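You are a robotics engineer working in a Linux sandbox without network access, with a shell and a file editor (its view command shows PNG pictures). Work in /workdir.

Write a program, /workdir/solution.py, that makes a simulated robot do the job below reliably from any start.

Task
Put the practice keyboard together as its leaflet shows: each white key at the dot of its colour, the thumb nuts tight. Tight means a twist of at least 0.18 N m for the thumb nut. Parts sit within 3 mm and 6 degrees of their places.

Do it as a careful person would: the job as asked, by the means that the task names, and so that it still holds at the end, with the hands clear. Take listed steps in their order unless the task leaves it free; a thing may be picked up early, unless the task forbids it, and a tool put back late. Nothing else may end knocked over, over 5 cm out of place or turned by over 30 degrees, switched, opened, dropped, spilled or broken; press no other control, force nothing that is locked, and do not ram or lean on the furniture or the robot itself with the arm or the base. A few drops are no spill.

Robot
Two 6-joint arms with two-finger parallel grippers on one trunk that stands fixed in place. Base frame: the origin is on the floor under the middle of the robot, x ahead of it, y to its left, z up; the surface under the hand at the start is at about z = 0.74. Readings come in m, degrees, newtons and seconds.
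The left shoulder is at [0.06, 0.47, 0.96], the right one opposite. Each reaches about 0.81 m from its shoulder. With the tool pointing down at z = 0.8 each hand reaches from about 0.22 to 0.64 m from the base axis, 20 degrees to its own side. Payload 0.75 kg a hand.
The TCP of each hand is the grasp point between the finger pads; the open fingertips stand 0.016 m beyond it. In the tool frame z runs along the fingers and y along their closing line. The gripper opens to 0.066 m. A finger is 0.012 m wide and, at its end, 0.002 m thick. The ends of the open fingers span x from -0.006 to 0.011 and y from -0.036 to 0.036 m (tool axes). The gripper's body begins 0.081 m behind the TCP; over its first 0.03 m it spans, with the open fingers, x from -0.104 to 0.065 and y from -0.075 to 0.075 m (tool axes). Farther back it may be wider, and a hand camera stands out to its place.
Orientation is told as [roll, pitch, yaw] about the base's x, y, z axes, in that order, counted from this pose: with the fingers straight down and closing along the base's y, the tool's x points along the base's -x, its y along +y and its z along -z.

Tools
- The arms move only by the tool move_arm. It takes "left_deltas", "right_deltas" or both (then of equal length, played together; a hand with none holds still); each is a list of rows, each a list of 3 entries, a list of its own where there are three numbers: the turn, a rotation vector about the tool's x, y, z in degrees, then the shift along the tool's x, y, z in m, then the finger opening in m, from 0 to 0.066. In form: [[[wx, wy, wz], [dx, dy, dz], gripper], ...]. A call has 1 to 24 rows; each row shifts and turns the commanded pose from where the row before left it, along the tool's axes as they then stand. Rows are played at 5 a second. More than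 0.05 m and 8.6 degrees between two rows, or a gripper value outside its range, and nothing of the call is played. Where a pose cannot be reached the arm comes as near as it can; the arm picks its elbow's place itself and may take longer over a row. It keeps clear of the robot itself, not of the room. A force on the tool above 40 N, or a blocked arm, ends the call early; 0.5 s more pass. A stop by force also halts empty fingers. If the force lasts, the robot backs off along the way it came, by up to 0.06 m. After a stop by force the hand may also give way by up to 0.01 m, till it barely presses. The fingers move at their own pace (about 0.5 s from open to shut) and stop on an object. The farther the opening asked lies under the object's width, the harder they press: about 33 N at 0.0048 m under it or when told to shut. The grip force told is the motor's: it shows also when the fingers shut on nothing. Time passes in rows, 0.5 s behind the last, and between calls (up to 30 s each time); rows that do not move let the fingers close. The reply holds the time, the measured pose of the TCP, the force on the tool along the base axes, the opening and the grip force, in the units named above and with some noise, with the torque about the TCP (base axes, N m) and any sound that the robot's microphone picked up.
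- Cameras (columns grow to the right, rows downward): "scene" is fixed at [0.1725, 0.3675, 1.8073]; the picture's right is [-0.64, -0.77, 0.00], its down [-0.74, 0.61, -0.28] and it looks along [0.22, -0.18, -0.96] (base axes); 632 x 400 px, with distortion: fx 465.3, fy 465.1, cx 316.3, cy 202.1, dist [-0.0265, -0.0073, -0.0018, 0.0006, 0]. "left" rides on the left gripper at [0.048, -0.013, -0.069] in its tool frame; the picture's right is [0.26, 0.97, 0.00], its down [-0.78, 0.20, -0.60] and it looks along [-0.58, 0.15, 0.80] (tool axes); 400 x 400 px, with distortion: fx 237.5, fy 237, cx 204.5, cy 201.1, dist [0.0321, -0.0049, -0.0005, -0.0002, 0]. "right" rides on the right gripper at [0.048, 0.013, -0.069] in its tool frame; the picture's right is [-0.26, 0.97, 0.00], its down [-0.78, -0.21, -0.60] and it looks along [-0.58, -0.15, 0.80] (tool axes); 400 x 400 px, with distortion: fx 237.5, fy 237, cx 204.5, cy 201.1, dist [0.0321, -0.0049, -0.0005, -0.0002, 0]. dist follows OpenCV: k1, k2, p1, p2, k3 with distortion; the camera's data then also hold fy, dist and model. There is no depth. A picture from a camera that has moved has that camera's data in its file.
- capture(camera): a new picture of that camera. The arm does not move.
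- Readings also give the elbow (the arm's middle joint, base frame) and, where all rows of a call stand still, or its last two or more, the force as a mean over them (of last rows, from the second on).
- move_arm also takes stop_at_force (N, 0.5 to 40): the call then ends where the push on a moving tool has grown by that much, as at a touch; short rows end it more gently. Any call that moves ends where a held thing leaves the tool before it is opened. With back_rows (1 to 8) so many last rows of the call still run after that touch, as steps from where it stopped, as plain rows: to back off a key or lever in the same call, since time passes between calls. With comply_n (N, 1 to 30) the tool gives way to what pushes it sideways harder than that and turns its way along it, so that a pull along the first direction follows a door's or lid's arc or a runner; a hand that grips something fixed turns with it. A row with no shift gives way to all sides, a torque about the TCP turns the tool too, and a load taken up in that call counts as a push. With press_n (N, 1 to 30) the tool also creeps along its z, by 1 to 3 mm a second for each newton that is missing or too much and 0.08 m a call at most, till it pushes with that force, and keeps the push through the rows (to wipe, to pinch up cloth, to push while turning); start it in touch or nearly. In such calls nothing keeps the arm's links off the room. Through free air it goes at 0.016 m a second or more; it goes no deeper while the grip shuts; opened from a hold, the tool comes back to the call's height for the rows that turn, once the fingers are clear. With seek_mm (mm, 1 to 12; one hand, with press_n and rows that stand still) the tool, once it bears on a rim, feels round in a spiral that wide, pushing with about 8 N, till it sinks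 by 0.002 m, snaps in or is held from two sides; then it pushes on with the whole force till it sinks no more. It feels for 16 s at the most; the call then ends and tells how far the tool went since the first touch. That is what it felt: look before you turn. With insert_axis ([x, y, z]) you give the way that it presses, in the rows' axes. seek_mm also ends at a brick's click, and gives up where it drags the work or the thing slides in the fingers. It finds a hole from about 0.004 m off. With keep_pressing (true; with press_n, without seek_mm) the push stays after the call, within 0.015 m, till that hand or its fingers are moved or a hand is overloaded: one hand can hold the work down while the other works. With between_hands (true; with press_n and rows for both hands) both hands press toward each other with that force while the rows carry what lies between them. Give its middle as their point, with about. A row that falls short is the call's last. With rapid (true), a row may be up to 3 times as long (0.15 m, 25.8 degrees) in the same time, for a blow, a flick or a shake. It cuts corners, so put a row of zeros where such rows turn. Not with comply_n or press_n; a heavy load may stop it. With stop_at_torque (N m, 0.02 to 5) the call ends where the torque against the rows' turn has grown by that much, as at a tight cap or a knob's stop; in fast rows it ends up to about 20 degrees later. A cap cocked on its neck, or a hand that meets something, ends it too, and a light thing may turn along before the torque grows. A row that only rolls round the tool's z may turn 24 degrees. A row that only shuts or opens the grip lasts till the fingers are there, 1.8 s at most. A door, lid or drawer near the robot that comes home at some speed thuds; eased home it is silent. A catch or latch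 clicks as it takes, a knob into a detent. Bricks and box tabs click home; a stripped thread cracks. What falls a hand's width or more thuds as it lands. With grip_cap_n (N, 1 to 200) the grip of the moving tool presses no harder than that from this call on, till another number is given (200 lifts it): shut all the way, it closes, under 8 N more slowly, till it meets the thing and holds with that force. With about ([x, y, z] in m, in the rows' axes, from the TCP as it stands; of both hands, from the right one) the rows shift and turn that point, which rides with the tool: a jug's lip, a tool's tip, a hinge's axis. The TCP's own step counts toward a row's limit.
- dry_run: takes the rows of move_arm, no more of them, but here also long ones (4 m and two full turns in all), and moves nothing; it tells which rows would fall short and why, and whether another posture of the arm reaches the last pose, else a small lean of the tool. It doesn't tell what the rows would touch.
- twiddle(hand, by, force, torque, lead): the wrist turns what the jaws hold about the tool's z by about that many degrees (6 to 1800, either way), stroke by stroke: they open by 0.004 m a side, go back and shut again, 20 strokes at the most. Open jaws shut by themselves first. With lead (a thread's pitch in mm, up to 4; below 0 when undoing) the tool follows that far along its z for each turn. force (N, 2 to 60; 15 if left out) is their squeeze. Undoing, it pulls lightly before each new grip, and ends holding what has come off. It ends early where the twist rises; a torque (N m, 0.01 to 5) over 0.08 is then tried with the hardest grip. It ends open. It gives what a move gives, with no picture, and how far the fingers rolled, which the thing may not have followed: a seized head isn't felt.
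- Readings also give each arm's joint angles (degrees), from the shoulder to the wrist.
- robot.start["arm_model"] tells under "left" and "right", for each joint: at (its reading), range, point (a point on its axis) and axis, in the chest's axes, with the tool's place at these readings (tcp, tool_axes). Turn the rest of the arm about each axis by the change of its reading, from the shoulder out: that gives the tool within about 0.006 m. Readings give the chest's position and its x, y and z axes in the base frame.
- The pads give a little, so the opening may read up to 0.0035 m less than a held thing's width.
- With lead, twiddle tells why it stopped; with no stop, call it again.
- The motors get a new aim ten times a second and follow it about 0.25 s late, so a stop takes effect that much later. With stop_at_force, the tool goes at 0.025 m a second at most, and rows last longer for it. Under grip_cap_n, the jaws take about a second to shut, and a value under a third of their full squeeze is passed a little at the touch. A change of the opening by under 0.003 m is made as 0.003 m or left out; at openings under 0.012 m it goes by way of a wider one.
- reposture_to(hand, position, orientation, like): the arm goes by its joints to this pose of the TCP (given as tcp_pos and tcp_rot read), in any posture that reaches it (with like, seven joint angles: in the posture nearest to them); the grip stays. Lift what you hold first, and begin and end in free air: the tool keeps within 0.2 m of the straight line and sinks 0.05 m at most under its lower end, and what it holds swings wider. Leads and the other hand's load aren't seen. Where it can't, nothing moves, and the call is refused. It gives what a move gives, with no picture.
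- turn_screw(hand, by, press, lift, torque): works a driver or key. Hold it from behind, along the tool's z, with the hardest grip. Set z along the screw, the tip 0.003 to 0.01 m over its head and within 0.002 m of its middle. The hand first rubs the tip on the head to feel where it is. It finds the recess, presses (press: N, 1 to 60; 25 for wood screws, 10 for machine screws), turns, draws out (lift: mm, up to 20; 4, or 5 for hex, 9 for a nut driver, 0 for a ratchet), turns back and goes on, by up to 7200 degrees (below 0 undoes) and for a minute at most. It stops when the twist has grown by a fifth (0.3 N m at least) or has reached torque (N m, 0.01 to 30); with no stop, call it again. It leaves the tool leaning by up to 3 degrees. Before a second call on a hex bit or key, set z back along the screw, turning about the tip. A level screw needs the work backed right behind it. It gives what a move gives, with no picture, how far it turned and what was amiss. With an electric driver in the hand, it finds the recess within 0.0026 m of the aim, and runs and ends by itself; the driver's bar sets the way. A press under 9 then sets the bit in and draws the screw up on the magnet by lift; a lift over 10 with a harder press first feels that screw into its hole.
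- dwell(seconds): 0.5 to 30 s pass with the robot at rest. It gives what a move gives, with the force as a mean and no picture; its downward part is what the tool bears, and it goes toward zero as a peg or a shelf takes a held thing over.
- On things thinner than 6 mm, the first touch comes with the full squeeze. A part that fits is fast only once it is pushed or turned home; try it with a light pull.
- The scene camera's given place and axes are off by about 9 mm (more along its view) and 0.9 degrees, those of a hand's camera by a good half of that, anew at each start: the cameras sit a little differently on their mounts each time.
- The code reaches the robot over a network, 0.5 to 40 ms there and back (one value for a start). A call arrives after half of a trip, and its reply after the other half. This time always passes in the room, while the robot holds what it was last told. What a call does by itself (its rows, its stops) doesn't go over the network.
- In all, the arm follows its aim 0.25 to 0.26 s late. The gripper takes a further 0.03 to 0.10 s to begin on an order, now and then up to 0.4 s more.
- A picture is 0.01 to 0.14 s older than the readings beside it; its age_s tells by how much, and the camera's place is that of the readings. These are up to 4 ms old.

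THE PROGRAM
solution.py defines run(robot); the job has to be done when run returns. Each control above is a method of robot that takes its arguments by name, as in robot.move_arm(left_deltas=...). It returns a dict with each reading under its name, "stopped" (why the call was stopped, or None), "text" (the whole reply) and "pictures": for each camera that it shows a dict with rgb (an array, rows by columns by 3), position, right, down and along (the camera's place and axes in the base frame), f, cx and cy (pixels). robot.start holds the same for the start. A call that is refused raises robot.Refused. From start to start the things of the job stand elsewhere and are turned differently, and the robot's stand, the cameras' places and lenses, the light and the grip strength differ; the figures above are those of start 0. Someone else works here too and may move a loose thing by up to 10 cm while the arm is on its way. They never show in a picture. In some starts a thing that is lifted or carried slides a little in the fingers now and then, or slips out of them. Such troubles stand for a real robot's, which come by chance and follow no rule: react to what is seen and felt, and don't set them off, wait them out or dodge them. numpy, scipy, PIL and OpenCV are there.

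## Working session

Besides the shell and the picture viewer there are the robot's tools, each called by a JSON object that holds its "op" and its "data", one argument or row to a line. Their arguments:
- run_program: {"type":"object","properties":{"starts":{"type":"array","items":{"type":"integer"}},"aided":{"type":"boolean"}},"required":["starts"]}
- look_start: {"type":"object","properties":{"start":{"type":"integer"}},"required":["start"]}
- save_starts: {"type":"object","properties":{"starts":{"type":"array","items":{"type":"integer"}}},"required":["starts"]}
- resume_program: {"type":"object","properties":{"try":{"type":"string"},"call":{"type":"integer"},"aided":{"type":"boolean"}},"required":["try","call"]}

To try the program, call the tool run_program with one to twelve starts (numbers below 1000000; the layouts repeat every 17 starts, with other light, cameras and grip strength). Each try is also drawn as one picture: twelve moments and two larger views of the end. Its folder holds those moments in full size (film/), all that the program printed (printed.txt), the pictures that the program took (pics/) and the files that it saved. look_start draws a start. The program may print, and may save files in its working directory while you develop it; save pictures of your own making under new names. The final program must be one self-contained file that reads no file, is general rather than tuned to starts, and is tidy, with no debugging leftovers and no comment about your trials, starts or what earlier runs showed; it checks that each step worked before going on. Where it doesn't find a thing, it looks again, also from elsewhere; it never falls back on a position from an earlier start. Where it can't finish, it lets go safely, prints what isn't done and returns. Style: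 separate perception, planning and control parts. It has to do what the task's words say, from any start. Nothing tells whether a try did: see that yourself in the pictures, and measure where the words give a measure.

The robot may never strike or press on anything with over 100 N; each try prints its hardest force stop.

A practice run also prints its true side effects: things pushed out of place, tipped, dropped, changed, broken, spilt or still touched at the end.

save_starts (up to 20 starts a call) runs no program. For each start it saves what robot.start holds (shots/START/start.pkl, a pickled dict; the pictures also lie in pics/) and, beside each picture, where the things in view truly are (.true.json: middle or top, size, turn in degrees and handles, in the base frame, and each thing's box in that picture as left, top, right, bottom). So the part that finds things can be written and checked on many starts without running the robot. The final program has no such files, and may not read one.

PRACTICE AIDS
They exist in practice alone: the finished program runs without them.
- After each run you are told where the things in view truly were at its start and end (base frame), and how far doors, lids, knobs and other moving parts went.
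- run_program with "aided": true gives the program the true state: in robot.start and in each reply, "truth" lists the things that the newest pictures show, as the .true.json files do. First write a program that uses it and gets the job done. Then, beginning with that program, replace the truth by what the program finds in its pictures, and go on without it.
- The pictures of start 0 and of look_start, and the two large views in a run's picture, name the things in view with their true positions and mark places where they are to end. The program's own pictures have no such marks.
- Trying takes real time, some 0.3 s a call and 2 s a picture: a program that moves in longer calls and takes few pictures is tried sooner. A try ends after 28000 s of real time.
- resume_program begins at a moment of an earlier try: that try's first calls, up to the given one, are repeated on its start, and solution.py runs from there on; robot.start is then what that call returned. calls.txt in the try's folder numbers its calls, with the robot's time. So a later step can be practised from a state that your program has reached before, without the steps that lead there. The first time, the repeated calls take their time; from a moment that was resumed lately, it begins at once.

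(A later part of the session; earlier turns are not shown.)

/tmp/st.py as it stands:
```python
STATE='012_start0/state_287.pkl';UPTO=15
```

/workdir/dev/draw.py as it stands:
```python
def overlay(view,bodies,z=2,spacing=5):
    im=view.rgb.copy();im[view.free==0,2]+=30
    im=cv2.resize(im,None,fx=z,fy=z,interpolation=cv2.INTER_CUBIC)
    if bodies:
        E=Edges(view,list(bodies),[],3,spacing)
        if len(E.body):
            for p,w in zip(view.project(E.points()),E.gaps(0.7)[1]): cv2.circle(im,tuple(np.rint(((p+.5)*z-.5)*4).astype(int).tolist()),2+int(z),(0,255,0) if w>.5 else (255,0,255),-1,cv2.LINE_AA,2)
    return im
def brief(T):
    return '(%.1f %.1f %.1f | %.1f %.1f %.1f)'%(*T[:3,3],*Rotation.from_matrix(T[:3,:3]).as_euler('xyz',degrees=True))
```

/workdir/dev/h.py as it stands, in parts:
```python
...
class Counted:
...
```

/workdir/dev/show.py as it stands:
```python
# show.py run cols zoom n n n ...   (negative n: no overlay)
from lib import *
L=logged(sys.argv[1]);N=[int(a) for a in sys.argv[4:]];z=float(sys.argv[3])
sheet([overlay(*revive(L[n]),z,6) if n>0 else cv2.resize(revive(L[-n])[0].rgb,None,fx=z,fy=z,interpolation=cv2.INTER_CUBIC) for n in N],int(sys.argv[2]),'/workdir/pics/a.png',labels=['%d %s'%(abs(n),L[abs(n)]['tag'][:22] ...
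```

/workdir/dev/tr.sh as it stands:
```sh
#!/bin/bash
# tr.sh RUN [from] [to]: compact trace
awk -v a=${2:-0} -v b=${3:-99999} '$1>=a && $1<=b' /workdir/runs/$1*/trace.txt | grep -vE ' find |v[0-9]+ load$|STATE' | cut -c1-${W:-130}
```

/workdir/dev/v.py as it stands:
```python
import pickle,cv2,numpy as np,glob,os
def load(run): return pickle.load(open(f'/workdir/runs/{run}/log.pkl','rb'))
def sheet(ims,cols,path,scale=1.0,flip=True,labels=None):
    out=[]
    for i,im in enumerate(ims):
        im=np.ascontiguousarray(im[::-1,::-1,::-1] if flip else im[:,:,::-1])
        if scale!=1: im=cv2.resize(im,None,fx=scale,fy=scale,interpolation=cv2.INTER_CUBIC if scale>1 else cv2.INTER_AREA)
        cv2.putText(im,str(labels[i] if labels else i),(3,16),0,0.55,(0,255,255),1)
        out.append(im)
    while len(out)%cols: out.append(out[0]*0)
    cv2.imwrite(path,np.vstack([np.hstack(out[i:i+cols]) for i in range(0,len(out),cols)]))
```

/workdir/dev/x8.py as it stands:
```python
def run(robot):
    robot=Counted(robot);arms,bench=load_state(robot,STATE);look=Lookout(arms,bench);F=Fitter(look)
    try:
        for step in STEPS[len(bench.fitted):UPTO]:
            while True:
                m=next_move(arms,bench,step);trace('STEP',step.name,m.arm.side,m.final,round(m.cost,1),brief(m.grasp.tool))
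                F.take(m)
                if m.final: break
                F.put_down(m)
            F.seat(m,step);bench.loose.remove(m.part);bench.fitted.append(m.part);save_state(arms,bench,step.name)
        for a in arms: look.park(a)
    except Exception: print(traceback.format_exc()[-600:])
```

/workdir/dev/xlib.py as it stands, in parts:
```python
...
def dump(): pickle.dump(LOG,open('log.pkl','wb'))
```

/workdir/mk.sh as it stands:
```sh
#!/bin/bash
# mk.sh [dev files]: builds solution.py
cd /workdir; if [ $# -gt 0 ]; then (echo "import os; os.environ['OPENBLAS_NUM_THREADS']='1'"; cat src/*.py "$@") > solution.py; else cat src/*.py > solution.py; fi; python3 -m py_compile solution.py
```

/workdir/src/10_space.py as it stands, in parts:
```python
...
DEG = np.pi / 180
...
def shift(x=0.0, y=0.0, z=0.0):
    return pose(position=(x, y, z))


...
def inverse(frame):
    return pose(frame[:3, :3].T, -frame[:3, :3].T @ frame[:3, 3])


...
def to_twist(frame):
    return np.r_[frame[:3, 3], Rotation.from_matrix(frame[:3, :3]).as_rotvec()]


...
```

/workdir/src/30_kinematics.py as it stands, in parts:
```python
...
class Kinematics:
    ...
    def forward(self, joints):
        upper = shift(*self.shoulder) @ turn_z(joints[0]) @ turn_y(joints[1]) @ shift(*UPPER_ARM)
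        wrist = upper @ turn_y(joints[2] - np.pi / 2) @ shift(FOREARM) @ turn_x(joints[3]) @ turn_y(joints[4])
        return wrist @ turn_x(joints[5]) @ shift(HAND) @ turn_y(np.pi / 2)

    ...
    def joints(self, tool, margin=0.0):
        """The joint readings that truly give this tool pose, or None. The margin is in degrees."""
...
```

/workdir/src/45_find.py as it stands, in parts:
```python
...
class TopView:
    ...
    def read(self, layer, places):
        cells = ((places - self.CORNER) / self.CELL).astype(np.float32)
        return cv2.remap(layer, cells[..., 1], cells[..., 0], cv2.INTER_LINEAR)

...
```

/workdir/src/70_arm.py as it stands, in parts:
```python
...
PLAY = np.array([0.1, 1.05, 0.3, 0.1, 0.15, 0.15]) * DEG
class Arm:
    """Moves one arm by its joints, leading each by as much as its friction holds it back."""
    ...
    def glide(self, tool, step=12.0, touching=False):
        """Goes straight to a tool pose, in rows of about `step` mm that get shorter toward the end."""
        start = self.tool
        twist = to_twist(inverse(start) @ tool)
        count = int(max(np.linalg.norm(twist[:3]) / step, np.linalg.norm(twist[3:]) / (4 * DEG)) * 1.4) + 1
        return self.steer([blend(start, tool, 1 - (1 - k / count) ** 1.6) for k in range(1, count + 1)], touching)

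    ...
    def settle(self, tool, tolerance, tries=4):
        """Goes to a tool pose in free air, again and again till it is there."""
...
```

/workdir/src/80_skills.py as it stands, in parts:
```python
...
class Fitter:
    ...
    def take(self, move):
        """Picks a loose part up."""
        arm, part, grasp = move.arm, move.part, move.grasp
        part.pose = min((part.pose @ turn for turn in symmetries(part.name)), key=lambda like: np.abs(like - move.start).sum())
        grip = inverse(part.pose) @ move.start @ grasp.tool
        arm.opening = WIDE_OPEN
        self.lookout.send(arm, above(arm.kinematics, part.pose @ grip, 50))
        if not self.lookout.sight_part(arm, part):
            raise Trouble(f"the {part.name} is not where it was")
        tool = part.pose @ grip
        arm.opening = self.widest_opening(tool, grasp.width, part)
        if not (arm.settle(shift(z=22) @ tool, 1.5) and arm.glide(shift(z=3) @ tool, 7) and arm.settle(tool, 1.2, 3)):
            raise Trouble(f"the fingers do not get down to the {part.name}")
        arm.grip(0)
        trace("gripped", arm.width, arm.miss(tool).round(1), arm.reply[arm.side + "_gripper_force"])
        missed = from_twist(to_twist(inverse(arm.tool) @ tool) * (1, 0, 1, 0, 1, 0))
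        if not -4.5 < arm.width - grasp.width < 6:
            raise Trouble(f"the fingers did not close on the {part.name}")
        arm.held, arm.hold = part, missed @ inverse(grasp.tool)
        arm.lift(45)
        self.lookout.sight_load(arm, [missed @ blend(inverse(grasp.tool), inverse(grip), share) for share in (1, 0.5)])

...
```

View /workdir/runs/013_start0/film.png

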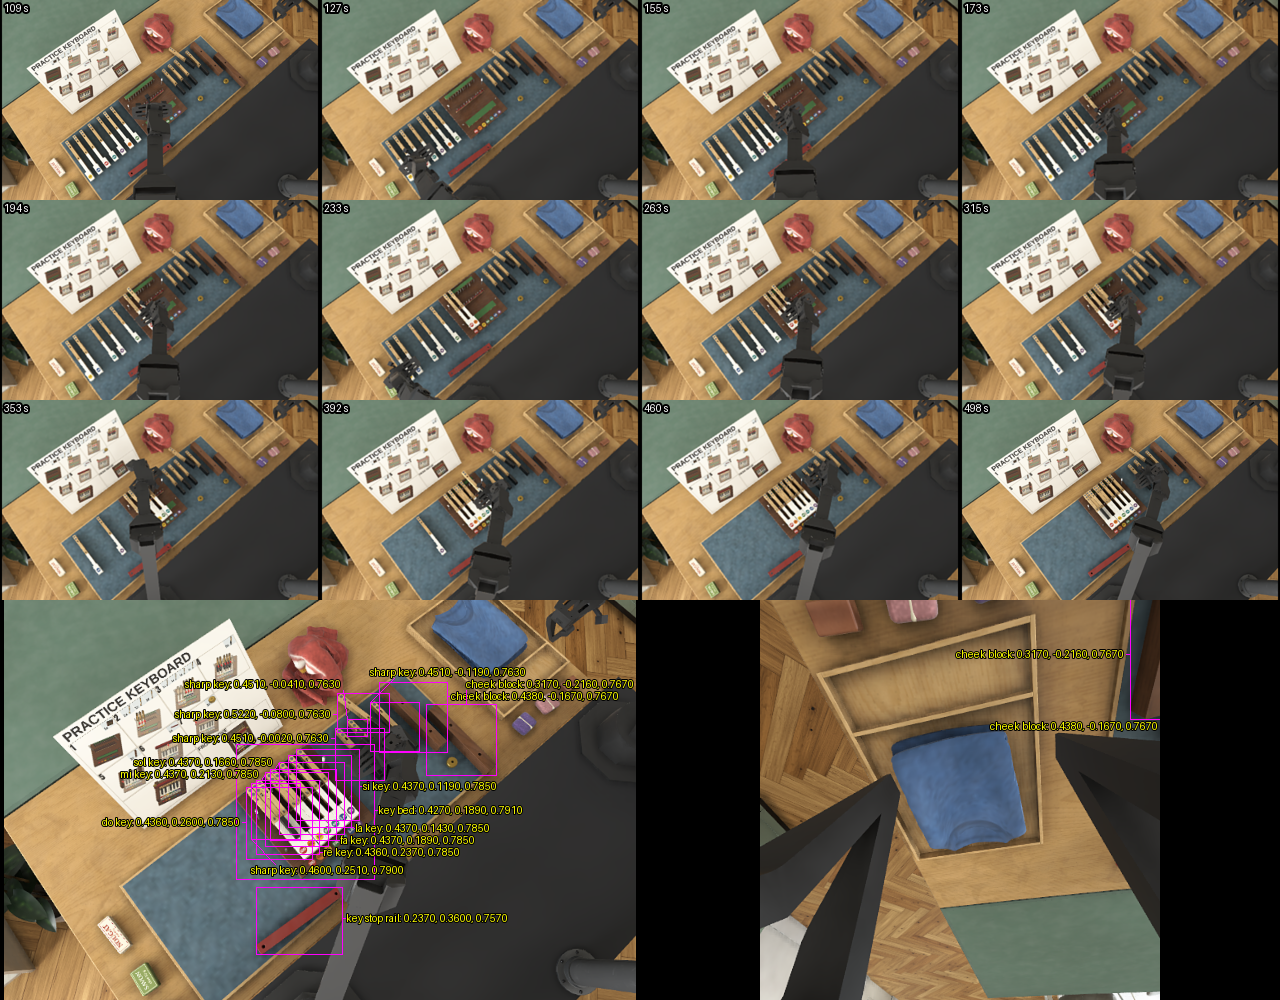

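```bash
cd /workdir && cat >> dev/h.py <<'E'
_follow=Arm.follow
def _logged_follow(s,path,touching=False,**o):
    q0=s.joints.copy();ok=_follow(s,path,touching,**o)
    with open('moves.txt','a') as f: print(Counted.n,s.side[0],len(path),'T'*touching,ok,'q',(s.joints/DEG).round(),'dq',((path[-1]-(path[-2] if len(path)>1 else q0))/DEG).round(2),'err',((s.joints-path[-1])/DEG).round(2),'off',(s.offset/DEG).round(2),'miss',(s.kinematics.forward(path[-1])-s.kinematics.forward(s.joints))[:3,3].round(1),s.reply[s.side+'_ft_force'],s.reply[s.side+'_wrist_torque'],round(s.width,1),file=f)
    return ok
Arm.follow=_logged_follow
E
echo "STATE='013_start0/state_352.pkl';UPTO=9" > /tmp/st.py; ./mk.sh dev/h.py /tmp/st.py dev/x8.py
```

```text
(no output)
```

{"op": "resume_program", "data": {
  "try": "013_start0",
  "call": 352
}}

```text
start 0: the program ran to its end; ended at 537 s after 37 calls; force stops 0; side effects: none; picture: runs/014_start0/film.png
truly, at the start (base frame, m): key bed middle [0.427, 0.189, 0.791], turned -90.0 degrees; do key middle [0.436, 0.516, 0.758], turned -90.0 degrees; re key middle [0.436, 0.387, 0.758], turned -90.0 degrees; mi key middle [0.435, 0.602, 0.758], turned -90.0 degrees; fa key middle [0.436, 0.344, 0.758], turned -90.0 degrees; sol key middle [0.436, 0.473, 0.758], turned -90.0 degrees; la key middle [0.436, 0.559, 0.758], turned -90.0 degrees; si key middle [0.436, 0.43, 0.758], turned -90.0 degrees; sharp key middle [0.451, 0.037, 0.763], turned -90.0 degrees; sharp key middle [0.451, -0.002, 0.763], turned -90.0 degrees; sharp key middle [0.451, -0.041, 0.763], turned -90.0 degrees; sharp key middle [0.522, -0.08, 0.763], turned -81.0 degrees; sharp key middle [0.451, -0.119, 0.763], turned -90.0 degrees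; cheek block middle [0.438, -0.167, 0.767], turned -90.0 degrees; cheek block middle [0.317, -0.216, 0.767], turned -90.0 degrees; key stop rail middle [0.237, 0.36, 0.757], turned 86.0 degrees
truly, at the end (base frame, m): key bed middle [0.427, 0.189, 0.791], turned -90.0 degrees; do key middle [0.436, 0.26, 0.785], turned -90.0 degrees; re key middle [0.436, 0.237, 0.785], turned -90.0 degrees; mi key middle [0.437, 0.213, 0.785], turned -89.0 degrees; fa key middle [0.437, 0.189, 0.785], turned -90.0 degrees; sol key middle [0.437, 0.166, 0.785], turned -89.0 degrees; la key middle [0.437, 0.143, 0.785], turned -90.0 degrees; si key middle [0.437, 0.119, 0.785], turned -89.0 degrees; sharp key middle [0.46, 0.251, 0.79], turned -90.0 degrees; sharp key middle [0.459, 0.222, 0.79], turned -89.0 degrees; sharp key middle [0.451, -0.041, 0.763], turned -90.0 degrees; sharp key middle [0.522, -0.08, 0.763], turned -81.0 degrees; sharp key middle [0.451, -0.119, 0.763], turned -90.0 degrees; cheek block middle [0.438, -0.167, 0.767], turned -90.0 degrees; cheek block middle [0.317, -0.216, 0.767], turned -90.0 degrees; key stop rail middle [0.237, 0.36, 0.757], turned 86.0 degrees
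```

```bash
cd /workdir; head -20 runs/014_start0/moves.txt | sed 's/  */ /g'
```

```text
353 l 11 True q [-58. 52. 61. 35. 54. 100.] dq [ 0. 0.44 0.22 0.26 -0.53 -0.47] err [ 0.01 0.35 0.33 0.3 -0.44 -0. ] off [-0.01 -0.04 -0.07 -0.55 -0.73 -0.07] miss [ 0.3 -0.9 5. ] [1.9, -2.4, 2.6] [0.16, 0.13, 0.12] 65.9
355 l 3 True q [-58. 54. 62. 36. 51. 98.] dq [-0.03 0.39 0.08 0.32 -0.37 -0.51] err [ 0.12 0.32 -0.11 -0.56 -0.04 0.76] off [-0.07 -0.2 -0.01 -0.27 -0.71 -0.37] miss [ 0.4 -0.7 3.5] [0.3, -0.2, 2.1] [0.1, 0.1, 0.17] 30.0
356 l 1 True q [-58. 54. 62. 37. 51. 97.] dq [-0.12 -0.32 0.11 0.56 0.04 -0.76] err [-0.04 0.29 0.03 0.32 0.07 0.05] off [-0.05 -0.34 -0.03 -0.43 -0.75 -0.4 ] miss [ 0.2 -1. 2.8] [4.7, -8.0, -3.4] [-0.09, 0.05, -0.06] 30.0
357 l 1 True q [-58. 54. 62. 37. 51. 97.] dq [ 0.04 -0.29 -0.03 -0.32 -0.07 -0.05] err [ 0.02 0.24 0.05 0.2 -0.56 -0.07] off [-0.06 -0.46 -0.06 -0.53 -0.47 -0.36] miss [-0.4 0.9 2.3] [6.9, -11.5, -4.6] [0.22, 0.0, 0.08] 30.0
358 l 1 True q [-58. 54. 62. 37. 52. 97.] dq [-0.02 -0.24 -0.05 -0.2 0.56 0.07] err [ 0.02 0.22 -0. 0.2 0.45 -0.12] off [-0.07 -0.57 -0.05 -0.63 -0.69 -0.3 ] miss [ 0. -2.3 2.2] [-1.9, 2.4, -4.8] [-0.14, -0.1, -0.09] 30.0
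359 l 4 True q [-58. 56. 62. 37. 50. 96.] dq [-0. 0.21 -0.03 0.09 -0.2 -0.15] err [-0. -0.31 -0.02 0. -0.26 -0.02] off [-0.06 -0.42 -0.04 -0.63 -0.56 -0.29] miss [-0.7 1.9 -3.5] [0.0, -1.6, 2.8] [0.15, 0.07, 0.13] 30.0
360 l 1 True q [-58. 56. 62. 38. 50. 95.] dq [ 0. 0.65 -0.04 0.15 0.04 -0.22] err [ 0.05 -0.12 0.08 -0.08 -0.21 -0.06] off [-0.09 -0.36 -0.08 -0.59 -0.46 -0.26] miss [-0.3 0.4 -0.8] [-3.7, 7.0, 3.6] [-0.14, -0.05, -0.08] 30.0
362 l 6 True q [-58. 53. 61. 35. 54. 99.] dq [ 0. -0.25 -0.04 -0.13 0.22 0.22] err [ 0. 0.98 -0.41 -0.03 0.32 0.09] off [-0.09 -0.66 0.12 -0.58 -0.62 -0.3 ] miss [ 0.6 -1.5 8.2] [3.5, -4.4, -4.8] [-0.17, -0.08, -0.08] 11.1
364 l 11 True q [-39. 18. 112. 43. 30. 101.] dq [ 0. 0.65 0.26 1.08 -0.64 -1.26] err [-0.16 -0.46 -0.01 -0.31 0.39 -0.05] off [-0.01 -0.43 0.13 -0.42 -0.81 -0.28] miss [ 0.8 0.5 -3.3] [2.4, -1.8, 2.0] [0.15, 0.08, 0.14] 11.1
366 l 5 True q [-39. 22. 113. 51. 26. 93.] dq [ 0. 0.39 0.04 0.68 -0.23 -0.72] err [ 0.02 -0.82 0.08 -1.15 -0.21 0.95] off [-0.02 -0.13 0.09 -0.12 -0.71 -0.58] miss [ 0.3 1.6 -5.3] [-0.8, -0.2, 2.7] [0.15, 0.06, 0.14] 11.1
368 l 1 True q [-39. 23. 113. 51. 26. 93.] dq [ 0.08 0.92 -0.21 0.3 0.1 -0.01] err [-0.11 -0.37 0.27 0.02 0.12 -0.19] off [ 0.04 0.06 -0.05 -0.13 -0.77 -0.48] miss [ 1.2 -0.3 -1.6] [-6.4, 4.9, 1.7] [-0.2, -0.03, -0.07] 11.1
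369 l 1 True q [-39. 23. 113. 51. 26. 93.] dq [ 0.11 0.37 -0.27 -0.02 -0.12 0.19] err [-0.09 -0.14 -0.01 -0.07 0.15 -0.09] off [ 0.08 0.13 -0.04 -0.1 -0.84 -0.44] miss [ 0.2 0.4 -1.1] [-7.0, 5.4, 1.7] [-0.16, -0.01, -0.09] 11.1
370 l 1 True q [-39. 23. 113. 51. 26. 93.] dq [ 0.09 0.14 0.01 0.07 -0.15 0.09] err [ 0.03 -0.06 -0.1 -0.16 -0.07 0.35] off [ 0.07 0.16 0.01 -0.02 -0.81 -0.61] miss [-0.6 0.6 -0.9] [-2.7, 0.0, 2.8] [0.18, 0.0, 0.12] 11.1
371 l 1 True q [-39. 23. 113. 51. 26. 93.] dq [-0.03 0.06 0.1 0.16 0.07 -0.35] err [ 0.03 -0.03 -0.08 -0.24 0.08 -0.01] off [ 0.06 0.17 0.05 0.1 -0.85 -0.61] miss [-0.3 0. -0.5] [0.4, 0.1, 2.0] [-0.2, -0.01, -0.08] 11.1
372 l 1 T True q [-39. 24. 113. 51. 26. 93.] dq [-0.03 0.24 0.12 0.63 -0.22 -0.42] err [-0.08 0.05 -0.13 -0.65 0.1 0.41] off [ 0.1 0.17 0.12 0.4 -0.91 -0.85] miss [0.6 0.8 0.3] [0.0, -0.1, 2.7] [0.1, 0.02, 0.13] 11.1
373 l 1 T True q [-39. 24. 113. 51. 26. 93.] dq [ 0.08 0.16 0.16 1.04 -0.24 -0.85] err [ 0.13 -0.2 0.14 -0.27 -0.31 0.51] off [ 0.03 0.21 0.04 0.44 -0.72 -1. ] miss [ 0. -0.1 -0.8] [0.6, -2.1, 2.7] [0.16, 0.06, 0.12] 11.1
374 l 1 T True q [-39. 24. 113. 52. 26. 92.] dq [-0.13 0.41 -0.1 0.68 0.17 -0.96] err [-0.08 -0.02 0.03 -0.06 0.36 -0.05] off [ 0.07 0.23 0.03 0.48 -0.91 -0.99] miss [ 0.6 -0.8 0.1] [-5.4, 5.3, 2.7] [-0.2, 0.0, -0.06] 11.1
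375 l 2 T True q [-39. 24. 113. 52. 26. 91.] dq [ 0.03 0.12 0.01 0.25 -0.19 -0.24] err [-0.1 -0.21 -0.06 -0.52 0.43 0.27] off [ 0.12 0.23 0.05 0.55 -1.05 -0.92] miss [ 0.5 -0.1 -1.5] [-4.6, 1.3, 4.0] [0.1, 0.07, 0.1] 11.1
376 l 1 T True q [-39. 24. 113. 53. 25. 91.] dq [ 0.1 0.41 0.09 0.92 -0.56 -0.73] err [ 0.07 -0.11 -0.11 -0.06 -0.03 0.33] off [ 0.09 0.19 0.09 0.4 -0.98 -0.89] miss [-1. 0.2 -1.3] [0.4, -1.8, 3.5] [0.15, 0.04, 0.15] 11.1
378 l 1 True q [-39. 24. 113. 52. 25. 91.] dq [-0.06 -0.22 0.2 -0.05 0.01 -0.05] err [ 0.04 0.14 -0.06 -0.54 -0.07 0.44] off [ 0.07 0.12 0.12 0.67 -0.94 -1.11] miss [0.4 0.1 1.2] [6.7, -5.5, -5.9] [-0.08, -0.02, 0.01] 11.1
```

```bash
cd /workdir && python3 - <<'E'
p='dev/h.py';s=open(p).read()
s=s.replace("    return ok\nArm.follow","    with open('moves.pkl','ab') as f: pickle.dump((Counted.n,s.side,ok,touching,s.held and s.held.name,q0,path[-2] if len(path)>1 else q0,path[-1],s.command,s.joints,len(path)),f)\n    return ok\nArm.follow")
open(p,'w').write(s)
p='src/80_skills.py';s=open(p).read()
s=s.replace('''        if not (arm.settle(shift(z=22) @ tool, 1.5) and arm.glide(shift(z=3) @ tool, 7) and arm.settle(tool, 1.2, 3)):''','''        if not (arm.glide(shift(z=26) @ tool) and arm.glide(shift(z=18) @ tool, 4) and arm.glide(shift(z=4) @ tool, 7)
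                and arm.settle(tool, 1.2)):''')
open(p,'w').write(s)
E
ls runs/014_start0/; echo "STATE='014_start0/state_389.pkl';UPTO=15" > /tmp/st.py; ./mk.sh dev/h.py /tmp/st.py dev/x8.py
```

```text
calls.txt
film
film.png
moves.txt
pics
printed.txt
solution.py
state_387.pkl
trace.txt
views.pkl
```

{"op": "resume_program", "data": {
  "try": "014_start0",
  "call": 389
}}

```text
start 0: the program crashed; ended at 537 s after 0 calls; force stops 0; side effects: none; picture: runs/015_start0/film.png
truly, at the start (base frame, m): key bed middle [0.427, 0.189, 0.791], turned -90.0 degrees; do key middle [0.436, 0.516, 0.758], turned -90.0 degrees; re key middle [0.436, 0.387, 0.758], turned -90.0 degrees; mi key middle [0.435, 0.602, 0.758], turned -90.0 degrees; fa key middle [0.436, 0.344, 0.758], turned -90.0 degrees; sol key middle [0.436, 0.473, 0.758], turned -90.0 degrees; la key middle [0.436, 0.559, 0.758], turned -90.0 degrees; si key middle [0.436, 0.43, 0.758], turned -90.0 degrees; sharp key middle [0.451, 0.037, 0.763], turned -90.0 degrees; sharp key middle [0.451, -0.002, 0.763], turned -90.0 degrees; sharp key middle [0.451, -0.041, 0.763], turned -90.0 degrees; sharp key middle [0.522, -0.08, 0.763], turned -81.0 degrees; sharp key middle [0.451, -0.119, 0.763], turned -90.0 degrees; cheek block middle [0.438, -0.167, 0.767], turned -90.0 degrees; cheek block middle [0.317, -0.216, 0.767], turned -90.0 degrees; key stop rail middle [0.237, 0.36, 0.757], turned 86.0 degrees
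truly, at the end (base frame, m): key bed middle [0.427, 0.189, 0.791], turned -90.0 degrees; do key middle [0.436, 0.26, 0.785], turned -90.0 degrees; re key middle [0.436, 0.237, 0.785], turned -90.0 degrees; mi key middle [0.437, 0.213, 0.785], turned -89.0 degrees; fa key middle [0.437, 0.189, 0.785], turned -90.0 degrees; sol key middle [0.437, 0.166, 0.785], turned -89.0 degrees; la key middle [0.437, 0.143, 0.785], turned -90.0 degrees; si key middle [0.437, 0.119, 0.785], turned -89.0 degrees; sharp key middle [0.46, 0.251, 0.79], turned -90.0 degrees; sharp key middle [0.459, 0.222, 0.79], turned -89.0 degrees; sharp key middle [0.451, -0.041, 0.763], turned -90.0 degrees; sharp key middle [0.522, -0.08, 0.763], turned -81.0 degrees; sharp key middle [0.451, -0.119, 0.763], turned -90.0 degrees; cheek block middle [0.438, -0.167, 0.767], turned -90.0 degrees; cheek block middle [0.317, -0.216, 0.767], turned -90.0 degrees; key stop rail middle [0.237, 0.36, 0.757], turned 86.0 degrees
Traceback (most recent call last):
  File "solution.py", line 1830, in run
    robot=Counted(robot);arms,bench=load_state(robot,STATE);look=Lookout(arms,bench);F=Fitter(look)
                                    ~~~~~~~~~~^^^^^^^^^^^^^
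  File "solution.py", line 1816, in load_state
    D=pickle.load(open('/workdir/runs/'+path,'rb'));Counted.n=int(path.split('_')[-1][:-4]);robot.start=pickle.load(open('/workdir/shots/0/start.pkl','rb'))
                  ~~~~^^^^^^^^^^^^^^^^^^^^^^^^^^^^
FileNotFoundError: [Errno 2] No such file or directory: '/workdir/runs/014_start0/state_389.pkl'
```

```bash
cd /workdir; dev/tr.sh 015 | grep -E 'STEP|holes|release|seated|gripped|!' | cut -c1-120
```

```text
awk: fatal: cannot open file `/workdir/runs/015*/trace.txt' for reading: No such file or directory
```

```bash
cd /workdir && cat > dev/rs.sh <<'E'
#!/bin/bash
# rs.sh RUNDIR CALL UPTO [driver]: builds solution.py to resume
cd /workdir; ls runs/$1/state_$2.pkl && echo "STATE='$1/state_$2.pkl';UPTO=$3" > /tmp/st.py && ./mk.sh dev/h.py /tmp/st.py dev/${4:-x8}.py; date
E
chmod +x dev/rs.sh; dev/rs.sh 014_start0 387 15
```

```text
runs/014_start0/state_387.pkl
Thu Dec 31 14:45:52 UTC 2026
```

{"op": "resume_program", "data": {
  "try": "014_start0",
  "call": 387
}}

```text
start 0: the program ran to its end; ended at 634 s after 74 calls; force stops 0; side effects: octave sharp4 is still touched; picture: runs/016_start0/film.png
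truly, at the start (base frame, m): key bed middle [0.427, 0.189, 0.791], turned -90.0 degrees; do key middle [0.436, 0.516, 0.758], turned -90.0 degrees; re key middle [0.436, 0.387, 0.758], turned -90.0 degrees; mi key middle [0.435, 0.602, 0.758], turned -90.0 degrees; fa key middle [0.436, 0.344, 0.758], turned -90.0 degrees; sol key middle [0.436, 0.473, 0.758], turned -90.0 degrees; la key middle [0.436, 0.559, 0.758], turned -90.0 degrees; si key middle [0.436, 0.43, 0.758], turned -90.0 degrees; sharp key middle [0.451, 0.037, 0.763], turned -90.0 degrees; sharp key middle [0.451, -0.002, 0.763], turned -90.0 degrees; sharp key middle [0.451, -0.041, 0.763], turned -90.0 degrees; sharp key middle [0.522, -0.08, 0.763], turned -81.0 degrees; sharp key middle [0.451, -0.119, 0.763], turned -90.0 degrees; cheek block middle [0.438, -0.167, 0.767], turned -90.0 degrees; cheek block middle [0.317, -0.216, 0.767], turned -90.0 degrees; key stop rail middle [0.237, 0.36, 0.757], turned 86.0 degrees
truly, at the end (base frame, m): key bed middle [0.427, 0.189, 0.791], turned -90.0 degrees; do key middle [0.436, 0.26, 0.785], turned -90.0 degrees; re key middle [0.436, 0.237, 0.785], turned -90.0 degrees; mi key middle [0.437, 0.213, 0.785], turned -90.0 degrees; fa key middle [0.437, 0.189, 0.785], turned -90.0 degrees; sol key middle [0.437, 0.165, 0.785], turned -90.0 degrees; la key middle [0.437, 0.142, 0.785], turned -89.0 degrees; si key middle [0.437, 0.119, 0.785], turned -89.0 degrees; sharp key middle [0.46, 0.251, 0.79], turned -90.0 degrees; sharp key middle [0.459, 0.222, 0.79], turned -89.0 degrees; sharp key middle [0.46, 0.181, 0.79], turned -90.0 degrees; sharp key middle [0.522, -0.08, 0.763], turned -81.0 degrees; sharp key middle [0.253, -0.03, 0.764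], turned -180.0 degrees; cheek block middle [0.438, -0.167, 0.767], turned -90.0 degrees; cheek block middle [0.317, -0.216, 0.767], turned -90.0 degrees; key stop rail middle [0.237, 0.36, 0.757], turned 86.0 degrees
Traceback (most recent call last):
  File "solution.py", line 1835, in run
    F.take(m)
    ~~~~~~^^^
  File "solution.py", line 1727, in take
    raise Trouble(f"the fingers do not get down to the {part.name}")
<run_path>.Trouble: the fingers do not get down to the sharp
```

```bash
cd /workdir; dev/tr.sh 016 | grep -E 'STEP|holes|release|seated|gripped|!' | cut -c1-120; ls runs/016*/state*
```

```text
387 0s STEP sharp left True 2.0 (24.9 0.0 22.4 | 180.0 -35.0 -0.0)
396 541s gripped 11.1 [-0.4  0.6 -1.5] 33.3
402 548s   holes [[0.5, -1.5, 11.4], [0.5, -1.9, 18.1]] [0.4, -1.6, 3.3]
410 554s   holes [[1.1, 1.0, -1.8], [1.1, 1.8, 4.8]] [-1.7, 0.5, 7.8]
412 555s   holes [[-0.3, 0.9, 4.4], [-0.3, 1.2, 11.4]] [0.0, -0.1, -6.6]
422 568s   holes [[-0.2, -0.2, -2.7], [-0.2, -0.4, 3.4]] [1.3, -2.7, 4.1]
425 574s   holes [[0.5, -1.0, -12.5], [0.5, -1.1, -5.2]] [-0.6, -0.8, 3.8]
427 577s release 8.499999999999996 [ 0.2  0.4 -0.3]
432 583s v15 seated 0.70 (-0.4 -0.4 0.9 | 1.3 0.1 -0.3)
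432 583s STEP sharp right False 4.6 (102.0 0.0 24.0 | 180.0 0.0 180.0)
441 600s gripped 11.1 [-0.  -0.7  0. ] 33.0
451 616s STEP sharp left True 2.0 (90.2 0.0 23.5 | 180.0 -24.0 -0.0)
runs/016_start0/state_432.pkl
```

```bash
cd /workdir && dev/tr.sh 016 440; awk '$1>=443' runs/016_start0/moves.txt | sed 's/  */ /g; s/off \[[^]]*\]//' | cut -c1-200;  python3 dev/show.py 016 2 1.5 18 19
```

```text
441 600s gripped 11.1 [-0.  -0.7  0. ] 33.0
443 602s load sharp 0.93 (0.1 0.4 -0.2 | -0.0 -0.0 -0.0) 11.1
445 607s load sharp 0.92 (-0.0 -0.0 0.3 | 0.2 -0.3 0.0) 11.1
451 616s STEP sharp left True 2.0 (90.2 0.0 23.5 | 180.0 -24.0 -0.0)
454 625s v19 part sharp 0.83 [-1.5 -0.6  0.1]
444 r 18 True q [ 65. 31. 91. 1. 55. 157.] dq [ 0. 0.49 0.31 0. -0.8 0. ] err [ 0.07 -0.43 -0.26 -0.63 0.17 0.34]  miss [-1.9 -1.3 -4.6] [1.2, 2.6, 3.5] [-0.21, 0.07, 0.0] 11.1
446 r 6 True q [ 65. 36. 93. 1. 49. 157.] dq [-0. 0.28 0.06 0.03 -0.32 -0.02] err [-0.02 -0.36 0.21 -0.44 -0.31 0.11]  miss [-1.6 -0.1 -2. ] [2.0, 1.1, 2.5] [-0.2, 0.11, 0.0] 11.1
447 r 4 T True q [ 65. 37. 93. 2. 49. 157.] dq [ 0. 0.12 -0.02 0.05 -0.05 -0.01] err [-0.01 -0.13 0.17 -0.09 -0.07 -0.03]  miss [-0.1 0.6 -0.3] [-1.8, -4.9, 2.8] [-0.11, 0.08, -0.05] 11.1
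449 r 6 True q [ 65. 35. 92. 2. 52. 157.] dq [ 0. -0.14 -0.03 -0. 0.17 0. ] err [-0.03 0.33 -0.01 -0.1 -0. 0.1 ]  miss [-0.1 1. 2.6] [2.0, 2.6, -5.4] [0.16, -0.02, -0.05] 17.2
450 r 3 True q [ 65. 32. 92. 2. 55. 157.] dq [ 0. -0.46 -0.15 0. 0.61 -0. ] err [ 0.01 0.14 0.28 -0.1 -0.11 0.06]  miss [0.5 1.7 2.4] [-0.5, -0.8, -5.9] [0.2, 0.0, -0.03] 17.2
452 r 17 True q [ 9. -16. 116. 1. 79. 9.] dq [-0.65 -0.49 0.32 -0.02 0.19 -1.72] err [-0.69 -0.54 -0.03 1.42 -0.16 -0.85]  miss [ 0. -1.6 -2.8] [8.3, 2.7, 1.6] [0.02, -0.16, -0.04] 65.9
453 l 18 True q [ -64. 35. 90. -18. 35. -147.] dq [ 0. 0.52 0.24 -0.26 -0.73 0.33] err [ 0.31 0.6 -0.03 1.31 0.05 -1.04]  miss [-4.1 -3.8 6.3] [0.2, -1.5, 3.7] [0.15, 0.09, -0.07] 65.9
455 l 3 True q [ -64. 37. 91. -20. 31. -144.] dq [-0.04 0.32 0.19 -0.65 -0.6 0.63] err [ 0.19 0.42 -0.06 1.73 0.06 -1.17]  miss [-3.5 -3.4 4.6] [1.0, -1.9, 3.5] [0.18, 0.05, -0.06] 18.1
456 l 3 True q [ -65. 38. 91. -21. 29. -144.] dq [-0.03 0.09 0.02 -0.41 -0.18 0.32] err [ 0.07 0.07 0.25 1.44 -0.67 -0.99]  miss [-3.2 -1.8 2. ] [0.6, -1.3, 3.4] [0.16, 0.09, -0.09] 18.1
457 l 3 True q [ -65. 39. 91. -22. 28. -142.] dq [-0.01 0.28 -0.04 -0.44 -0.16 0.39] err [ 0.09 -0.69 0.17 1.11 -0.34 -0.78]  miss [-3.4 0.2 -5.5] [-2.3, 8.4, 9.3] [0.15, 0.15, -0.12] 18.1
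458 l 2 True q [ -64. 39. 91. -23. 28. -141.] dq [-0.03 0.39 -0.06 -0.47 -0.04 0.38] err [ 0.19 -0.88 -0.23 0.6 0.05 -0.15]  miss [-4.1 2.5 -9.3] [-4.3, 12.1, 14.9] [-0.06, 0.0, 0.0] 18.3
459 l 2 True q [ -64. 39. 91. -24. 28. -141.] dq [-0.06 0.29 0.07 -0.2 -0.02 0.05] err [ 0.2 -0.85 -0.2 0.39 -0.08 -0.12]  miss [-4.1 2.7 -9.1] [1.6, 3.2, 19.3] [0.12, 0.16, -0.13] 18.1
460 l 2 True q [ -64. 39. 91. -24. 28. -142.] dq [-0.07 0.29 0.06 -0.13 0.03 0.04] err [ 0.18 -0.88 -0.1 0.32 -0.29 -0.42]  miss [-4.1 2.8 -9.1] [1.3, 3.4, 21.0] [0.01, 0.21, -0.06] 18.1
461 l 2 True q [ -65. 39. 91. -24. 28. -141.] dq [-0.06 0.3 0.03 -0.1 0.1 0.14] err [ 0.16 -0.89 -0.09 -0.03 -0.28 -0.03]  miss [-3.5 3.2 -9.3] [2.1, 3.3, 20.9] [0.05, 0.14, -0.09] 18.1
```

View /workdir/pics/a.png

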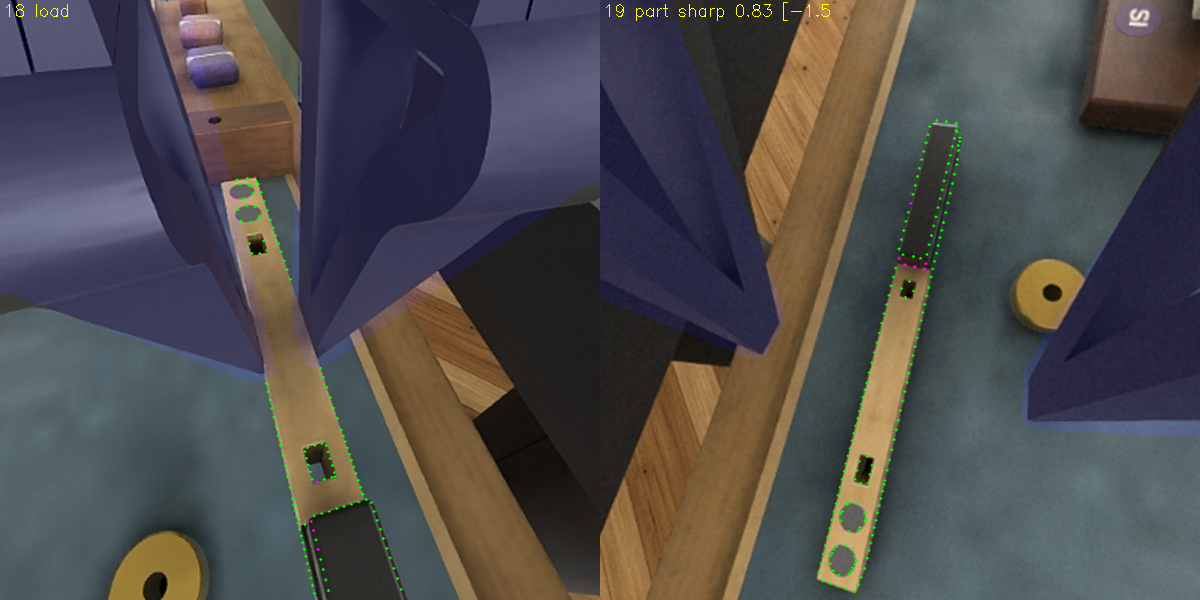

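```bash
cd /workdir; cat > dev/m1.py <<'E'
from lib import *
def moves(run):
    out=[]
    with open(glob.glob(f'/workdir/runs/{run}*/moves.pkl')[0],'rb') as f:
        while True:
            try: out.append(pickle.load(f))
            except EOFError: return out
if __name__=='__main__':
  for n,side,ok,t,held,q0,p2,p1,c,q,L in moves(sys.argv[1]):
    if side=='left': print(n,' '.join('%4d'%v for v in q/DEG),'|',' '.join('%s%5.2f'%('+' if d>.08 else '-' if d<-.08 else '.',v) for d,v in zip(((p1-p2) if L>1 else (q-q0))/DEG,(c-q)/DEG)))
E
python3 dev/m1.py 016
```

```text
388  -65   53   58   35   59   94 | .-0.08 + 0.57 + 0.15 +-0.50 --1.03 --0.51
390  -65   55   59   36   57   91 | .-0.02 + 0.46 + 0.24 .-1.04 --0.96 - 0.11
391  -65   55   59   36   56   91 | . 0.04 . 0.39 .-0.13 --0.84 --0.79 .-0.19
392  -65   56   58   36   55   90 | . 0.01 + 0.96 .-0.33 .-0.86 --0.42 --0.36
393  -65   57   59   36   55   90 | . 0.00 + 0.66 .-0.51 .-0.92 .-0.66 .-0.09
394  -65   57   58   36   55   90 | . 0.01 .-1.50 --0.62 .-0.93 --0.80 . 0.29
395  -65   57   58   36   55   90 | . 0.06 .-1.56 --0.41 --0.85 .-0.71 + 0.15
397  -65   54   57   34   59   94 | . 0.06 --2.77 . 0.28 --0.73 +-1.02 +-0.03
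399  -50   16  115   45   35   89 | . 0.48 + 0.55 + 0.50 +-0.16 --1.50 --0.24
401  -50   20  116   51   32   83 | . 0.16 + 1.38 . 0.26 + 0.11 --1.08 --0.96
403  -50   20  116   51   32   82 | . 0.34 + 1.21 .-0.41 +-0.24 .-1.30 --0.31
404  -50   21  115   51   32   83 | . 0.25 + 1.19 --0.38 --0.07 --1.21 +-0.41
405  -50   21  115   51   32   83 | . 0.09 + 1.33 .-0.37 + 0.20 --1.23 --1.00
406  -50   21  115   52   32   82 | . 0.01 + 1.27 .-0.07 + 0.10 --0.93 --0.69
407  -50   21  115   52   32   81 | - 0.09 + 1.29 . 0.24 +-0.23 +-0.80 --0.31
408  -50   21  115   52   32   81 | . 0.17 + 1.40 . 0.08 + 0.20 --1.33 --0.80
409  -50   22  115   53   32   80 | . 0.11 . 1.66 . 0.25 +-0.00 .-1.56 --0.45
411  -50   21  115   50   33   85 | . 0.17 --1.24 --0.25 --0.17 +-1.06 +-0.20
413  -50   21  115   47   32   87 | + 0.29 . 1.10 --0.20 --0.03 --1.45 +-0.59
414  -50   21  115   48   32   87 | . 0.26 . 1.13 . 0.45 +-0.08 --1.32 --0.61
415  -50   21  115   48   32   86 | . 0.17 . 1.17 + 0.15 +-0.39 .-1.04 --0.57
416  -50   21  115   47   32   87 | . 0.03 . 1.16 --0.33 - 0.18 +-1.14 +-1.06
417  -50   21  114   48   32   86 | . 0.08 . 0.46 . 0.30 . 0.06 .-1.22 .-0.50
418  -50   21  115   49   32   86 | . 0.06 . 0.67 .-0.08 .-0.24 .-0.99 .-0.47
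419  -50   21  115   49   32   85 | . 0.02 . 0.57 . 0.16 .-0.37 .-1.17 .-0.14
420  -50   22  115   49   32   85 | . 0.05 + 1.25 . 0.43 +-0.23 --1.24 --0.43
421  -50   22  115   49   32   85 | . 0.22 . 1.46 . 0.46 +-0.04 .-1.34 .-0.86
423  -50   22  115   49   31   85 | + 0.38 --1.12 + 0.64 - 0.00 --1.61 --0.77
424  -49   23  116   52   29   81 | . 0.17 . 1.32 . 0.14 +-0.24 .-1.06 --0.21
426  -49   23  115   50   29   84 | . 0.12 + 1.46 --0.45 --0.59 +-0.41 +-0.10
427  -49   24  115   50   30   84 | - 0.16 + 1.34 --0.15 .-0.04 +-0.96 .-0.87
429  -49   21  114   45   33   89 | . 0.05 --1.05 .-0.28 --0.33 +-0.84 +-0.14
430  -49   18  113   41   36   94 | . 0.12 --1.08 --0.46 --0.91 +-0.85 + 0.45
434  -10  -15  114    0   79  -10 | + 0.63 --0.51 . 0.96 --0.60 +-0.73 - 0.09
453  -64   34   89  -18   34 -146 | . 0.02 + 0.70 + 0.54 --1.97 --1.11 + 1.35
455  -64   37   90  -20   31 -144 | .-0.08 + 0.58 + 0.59 --2.70 --1.15 + 1.77
456  -64   37   91  -21   29 -143 | .-0.05 + 0.73 . 0.16 --2.71 --0.45 + 1.90
457  -64   38   91  -22   28 -142 | .-0.07 + 1.45 .-0.28 --2.67 --0.48 + 1.99
458  -64   38   90  -23   27 -141 | .-0.26 + 1.94 .-0.01 --2.47 .-0.66 + 1.66
459  -64   38   90  -23   27 -141 | .-0.40 + 2.22 . 0.67 --2.55 .-0.50 . 1.70
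460  -64   38   90  -23   27 -141 | .-0.48 + 2.54 . 0.66 --2.68 .-0.12 . 2.03
461  -64   38   90  -23   27 -141 | .-0.55 + 2.85 . 0.57 --2.49 + 0.08 + 1.88
```

```bash
cd /workdir && cat > dev/m2.py <<'E'
from m1 import *
class R: start=pickle.load(open('/workdir/shots/0/start.pkl','rb'))
K={s:Arm(R,s).kinematics for s in('left','right')}
last=None
for n,side,ok,t,held,q0,p2,p1,c,q,L in moves(sys.argv[1]):
    k=K[side];d=np.clip((p1-p2)/(0.05*DEG),-1,1);A=k.forward(q+PLAY*d);C=k.forward(c)
    if L>2 and not t: print(n,side[0],C[:3,3].round(),'world',(to_twist(A@inverse(C))[3:]/DEG).round(1),'tool',(to_twist(inverse(C)@A)[3:]/DEG).round(1),'tcp',(A-C)[:3,3].round(1),int(d[1]))
E
cd dev; python3 m2.py 016
```

```text
388 l [395. -36. 805.] world [ 1.7 -0.1  0. ] tool [1.5 0.2 0.9] tcp [ 1.   5.6 -5. ] 1
390 l [392. -36. 785.] world [ 1.5 -0.6  0.1] tool [1.3 0.7 0.7] tcp [ 1.3  4.8 -4.8] 1
391 l [393. -38. 780.] world [ 1.7 -0.2 -0.2] tool [1.3 0.3 1.1] tcp [ 0.4  4.7 -6.4] 1
392 l [393. -39. 768.] world [ 0.8 -0.6 -0.4] tool [0.4 0.7 0.8] tcp [1.7 1.7 0. ] 1
397 l [394. -44. 832.] world [2.4 0.1 0.2] tool [2.1 0.  1.1] tcp [ -0.1   5.3 -14.4] -1
399 l [398. 187. 859.] world [ 1.5  0.1 -0. ] tool [ 1.3 -0.   0.8] tcp [-2.   1.6 -2.7] 1
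401 l [399. 188. 826.] world [ 0.9 -0.3 -0.4] tool [0.6 0.3 0.8] tcp [0.1 1.3 2.9] 1
429 l [403. 184. 837.] world [ 1.2 -0.   0. ] tool [1.  0.1 0.6] tcp [-0.5  3.6 -0.3] -1
430 l [402. 184. 862.] world [ 1.2 -0.2  0.1] tool [1.1 0.3 0.5] tcp [-0.4  3.7 -0.5] -1
434 l [ 331.  421. 1015.] world [ 0.4 -0.6 -0.4] tool [-0.4 -0.6  0.4] tcp [-0.1 -0.8  6.9] -1
435 r [ 468. -118.  816.] world [0.2 0.3 0. ] tool [-0.2  0.3 -0. ] tcp [-0.5 -0.2 -2.2] 1
437 r [ 467. -117.  792.] world [0.2 0.9 0.1] tool [-0.1  0.9 -0.1] tcp [-1.4 -0.9 -4. ] 1
438 r [ 468. -117.  785.] world [ 0.1  0.5 -0.3] tool [-0.1  0.5  0.3] tcp [-0.7  0.2 -3.1] 1
439 r [ 468. -118.  770.] world [0.2 0.5 0. ] tool [-0.1  0.5 -0. ] tcp [-1.   0.2 -2.5] 1
442 r [ 473. -112.  834.] world [-0.5  1.2  0. ] tool [0.6 1.1 0. ] tcp [ -2.8  -1.3 -11.3] -1
444 r [250. -46. 815.] world [-0.2 -0.1 -0. ] tool [-0.1 -0.2  0. ] tcp [ 0.6  0.3 -0.6] 1
446 r [249. -48. 774.] world [-0.  -0.3  0.1] tool [-0.3 -0.  -0.1] tcp [ 1.1 -0.5 -0.9] 1
449 r [250. -41. 808.] world [-0.5  0.  -0. ] tool [-0.  -0.5  0. ] tcp [ 0.6 -1.7 -4.6] -1
450 r [250. -41. 832.] world [-0.7  0.  -0. ] tool [-0.  -0.7  0. ] tcp [ 0.1 -2.7 -5.7] -1
452 r [ 327. -423. 1016.] world [ 1.2 -0.1 -0.2] tool [-1.2 -0.1  0.2] tcp [ 0.4  0.6 -0.3] -1
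453 l [259. -35. 812.] world [ 1.5 -0.3 -0.3] tool [ 0.3 -1.5  0.3] tcp [ 0.7  3.9 -3.9] 1
455 l [257. -34. 791.] world [ 1.8 -0.5 -0.4] tool [ 0.4 -1.7  0.6] tcp [ 1.4  4.7 -5.2] 1
456 l [257. -36. 786.] world [ 1.4 -0.7 -0.2] tool [ 0.7 -1.3  0.5] tcp [ 2.   4.2 -4.6] 1
457 l [257. -38. 775.] world [ 0.7 -0.9 -0.1] tool [ 0.9 -0.7  0.5] tcp [3.1 2.6 2. ] 1
```

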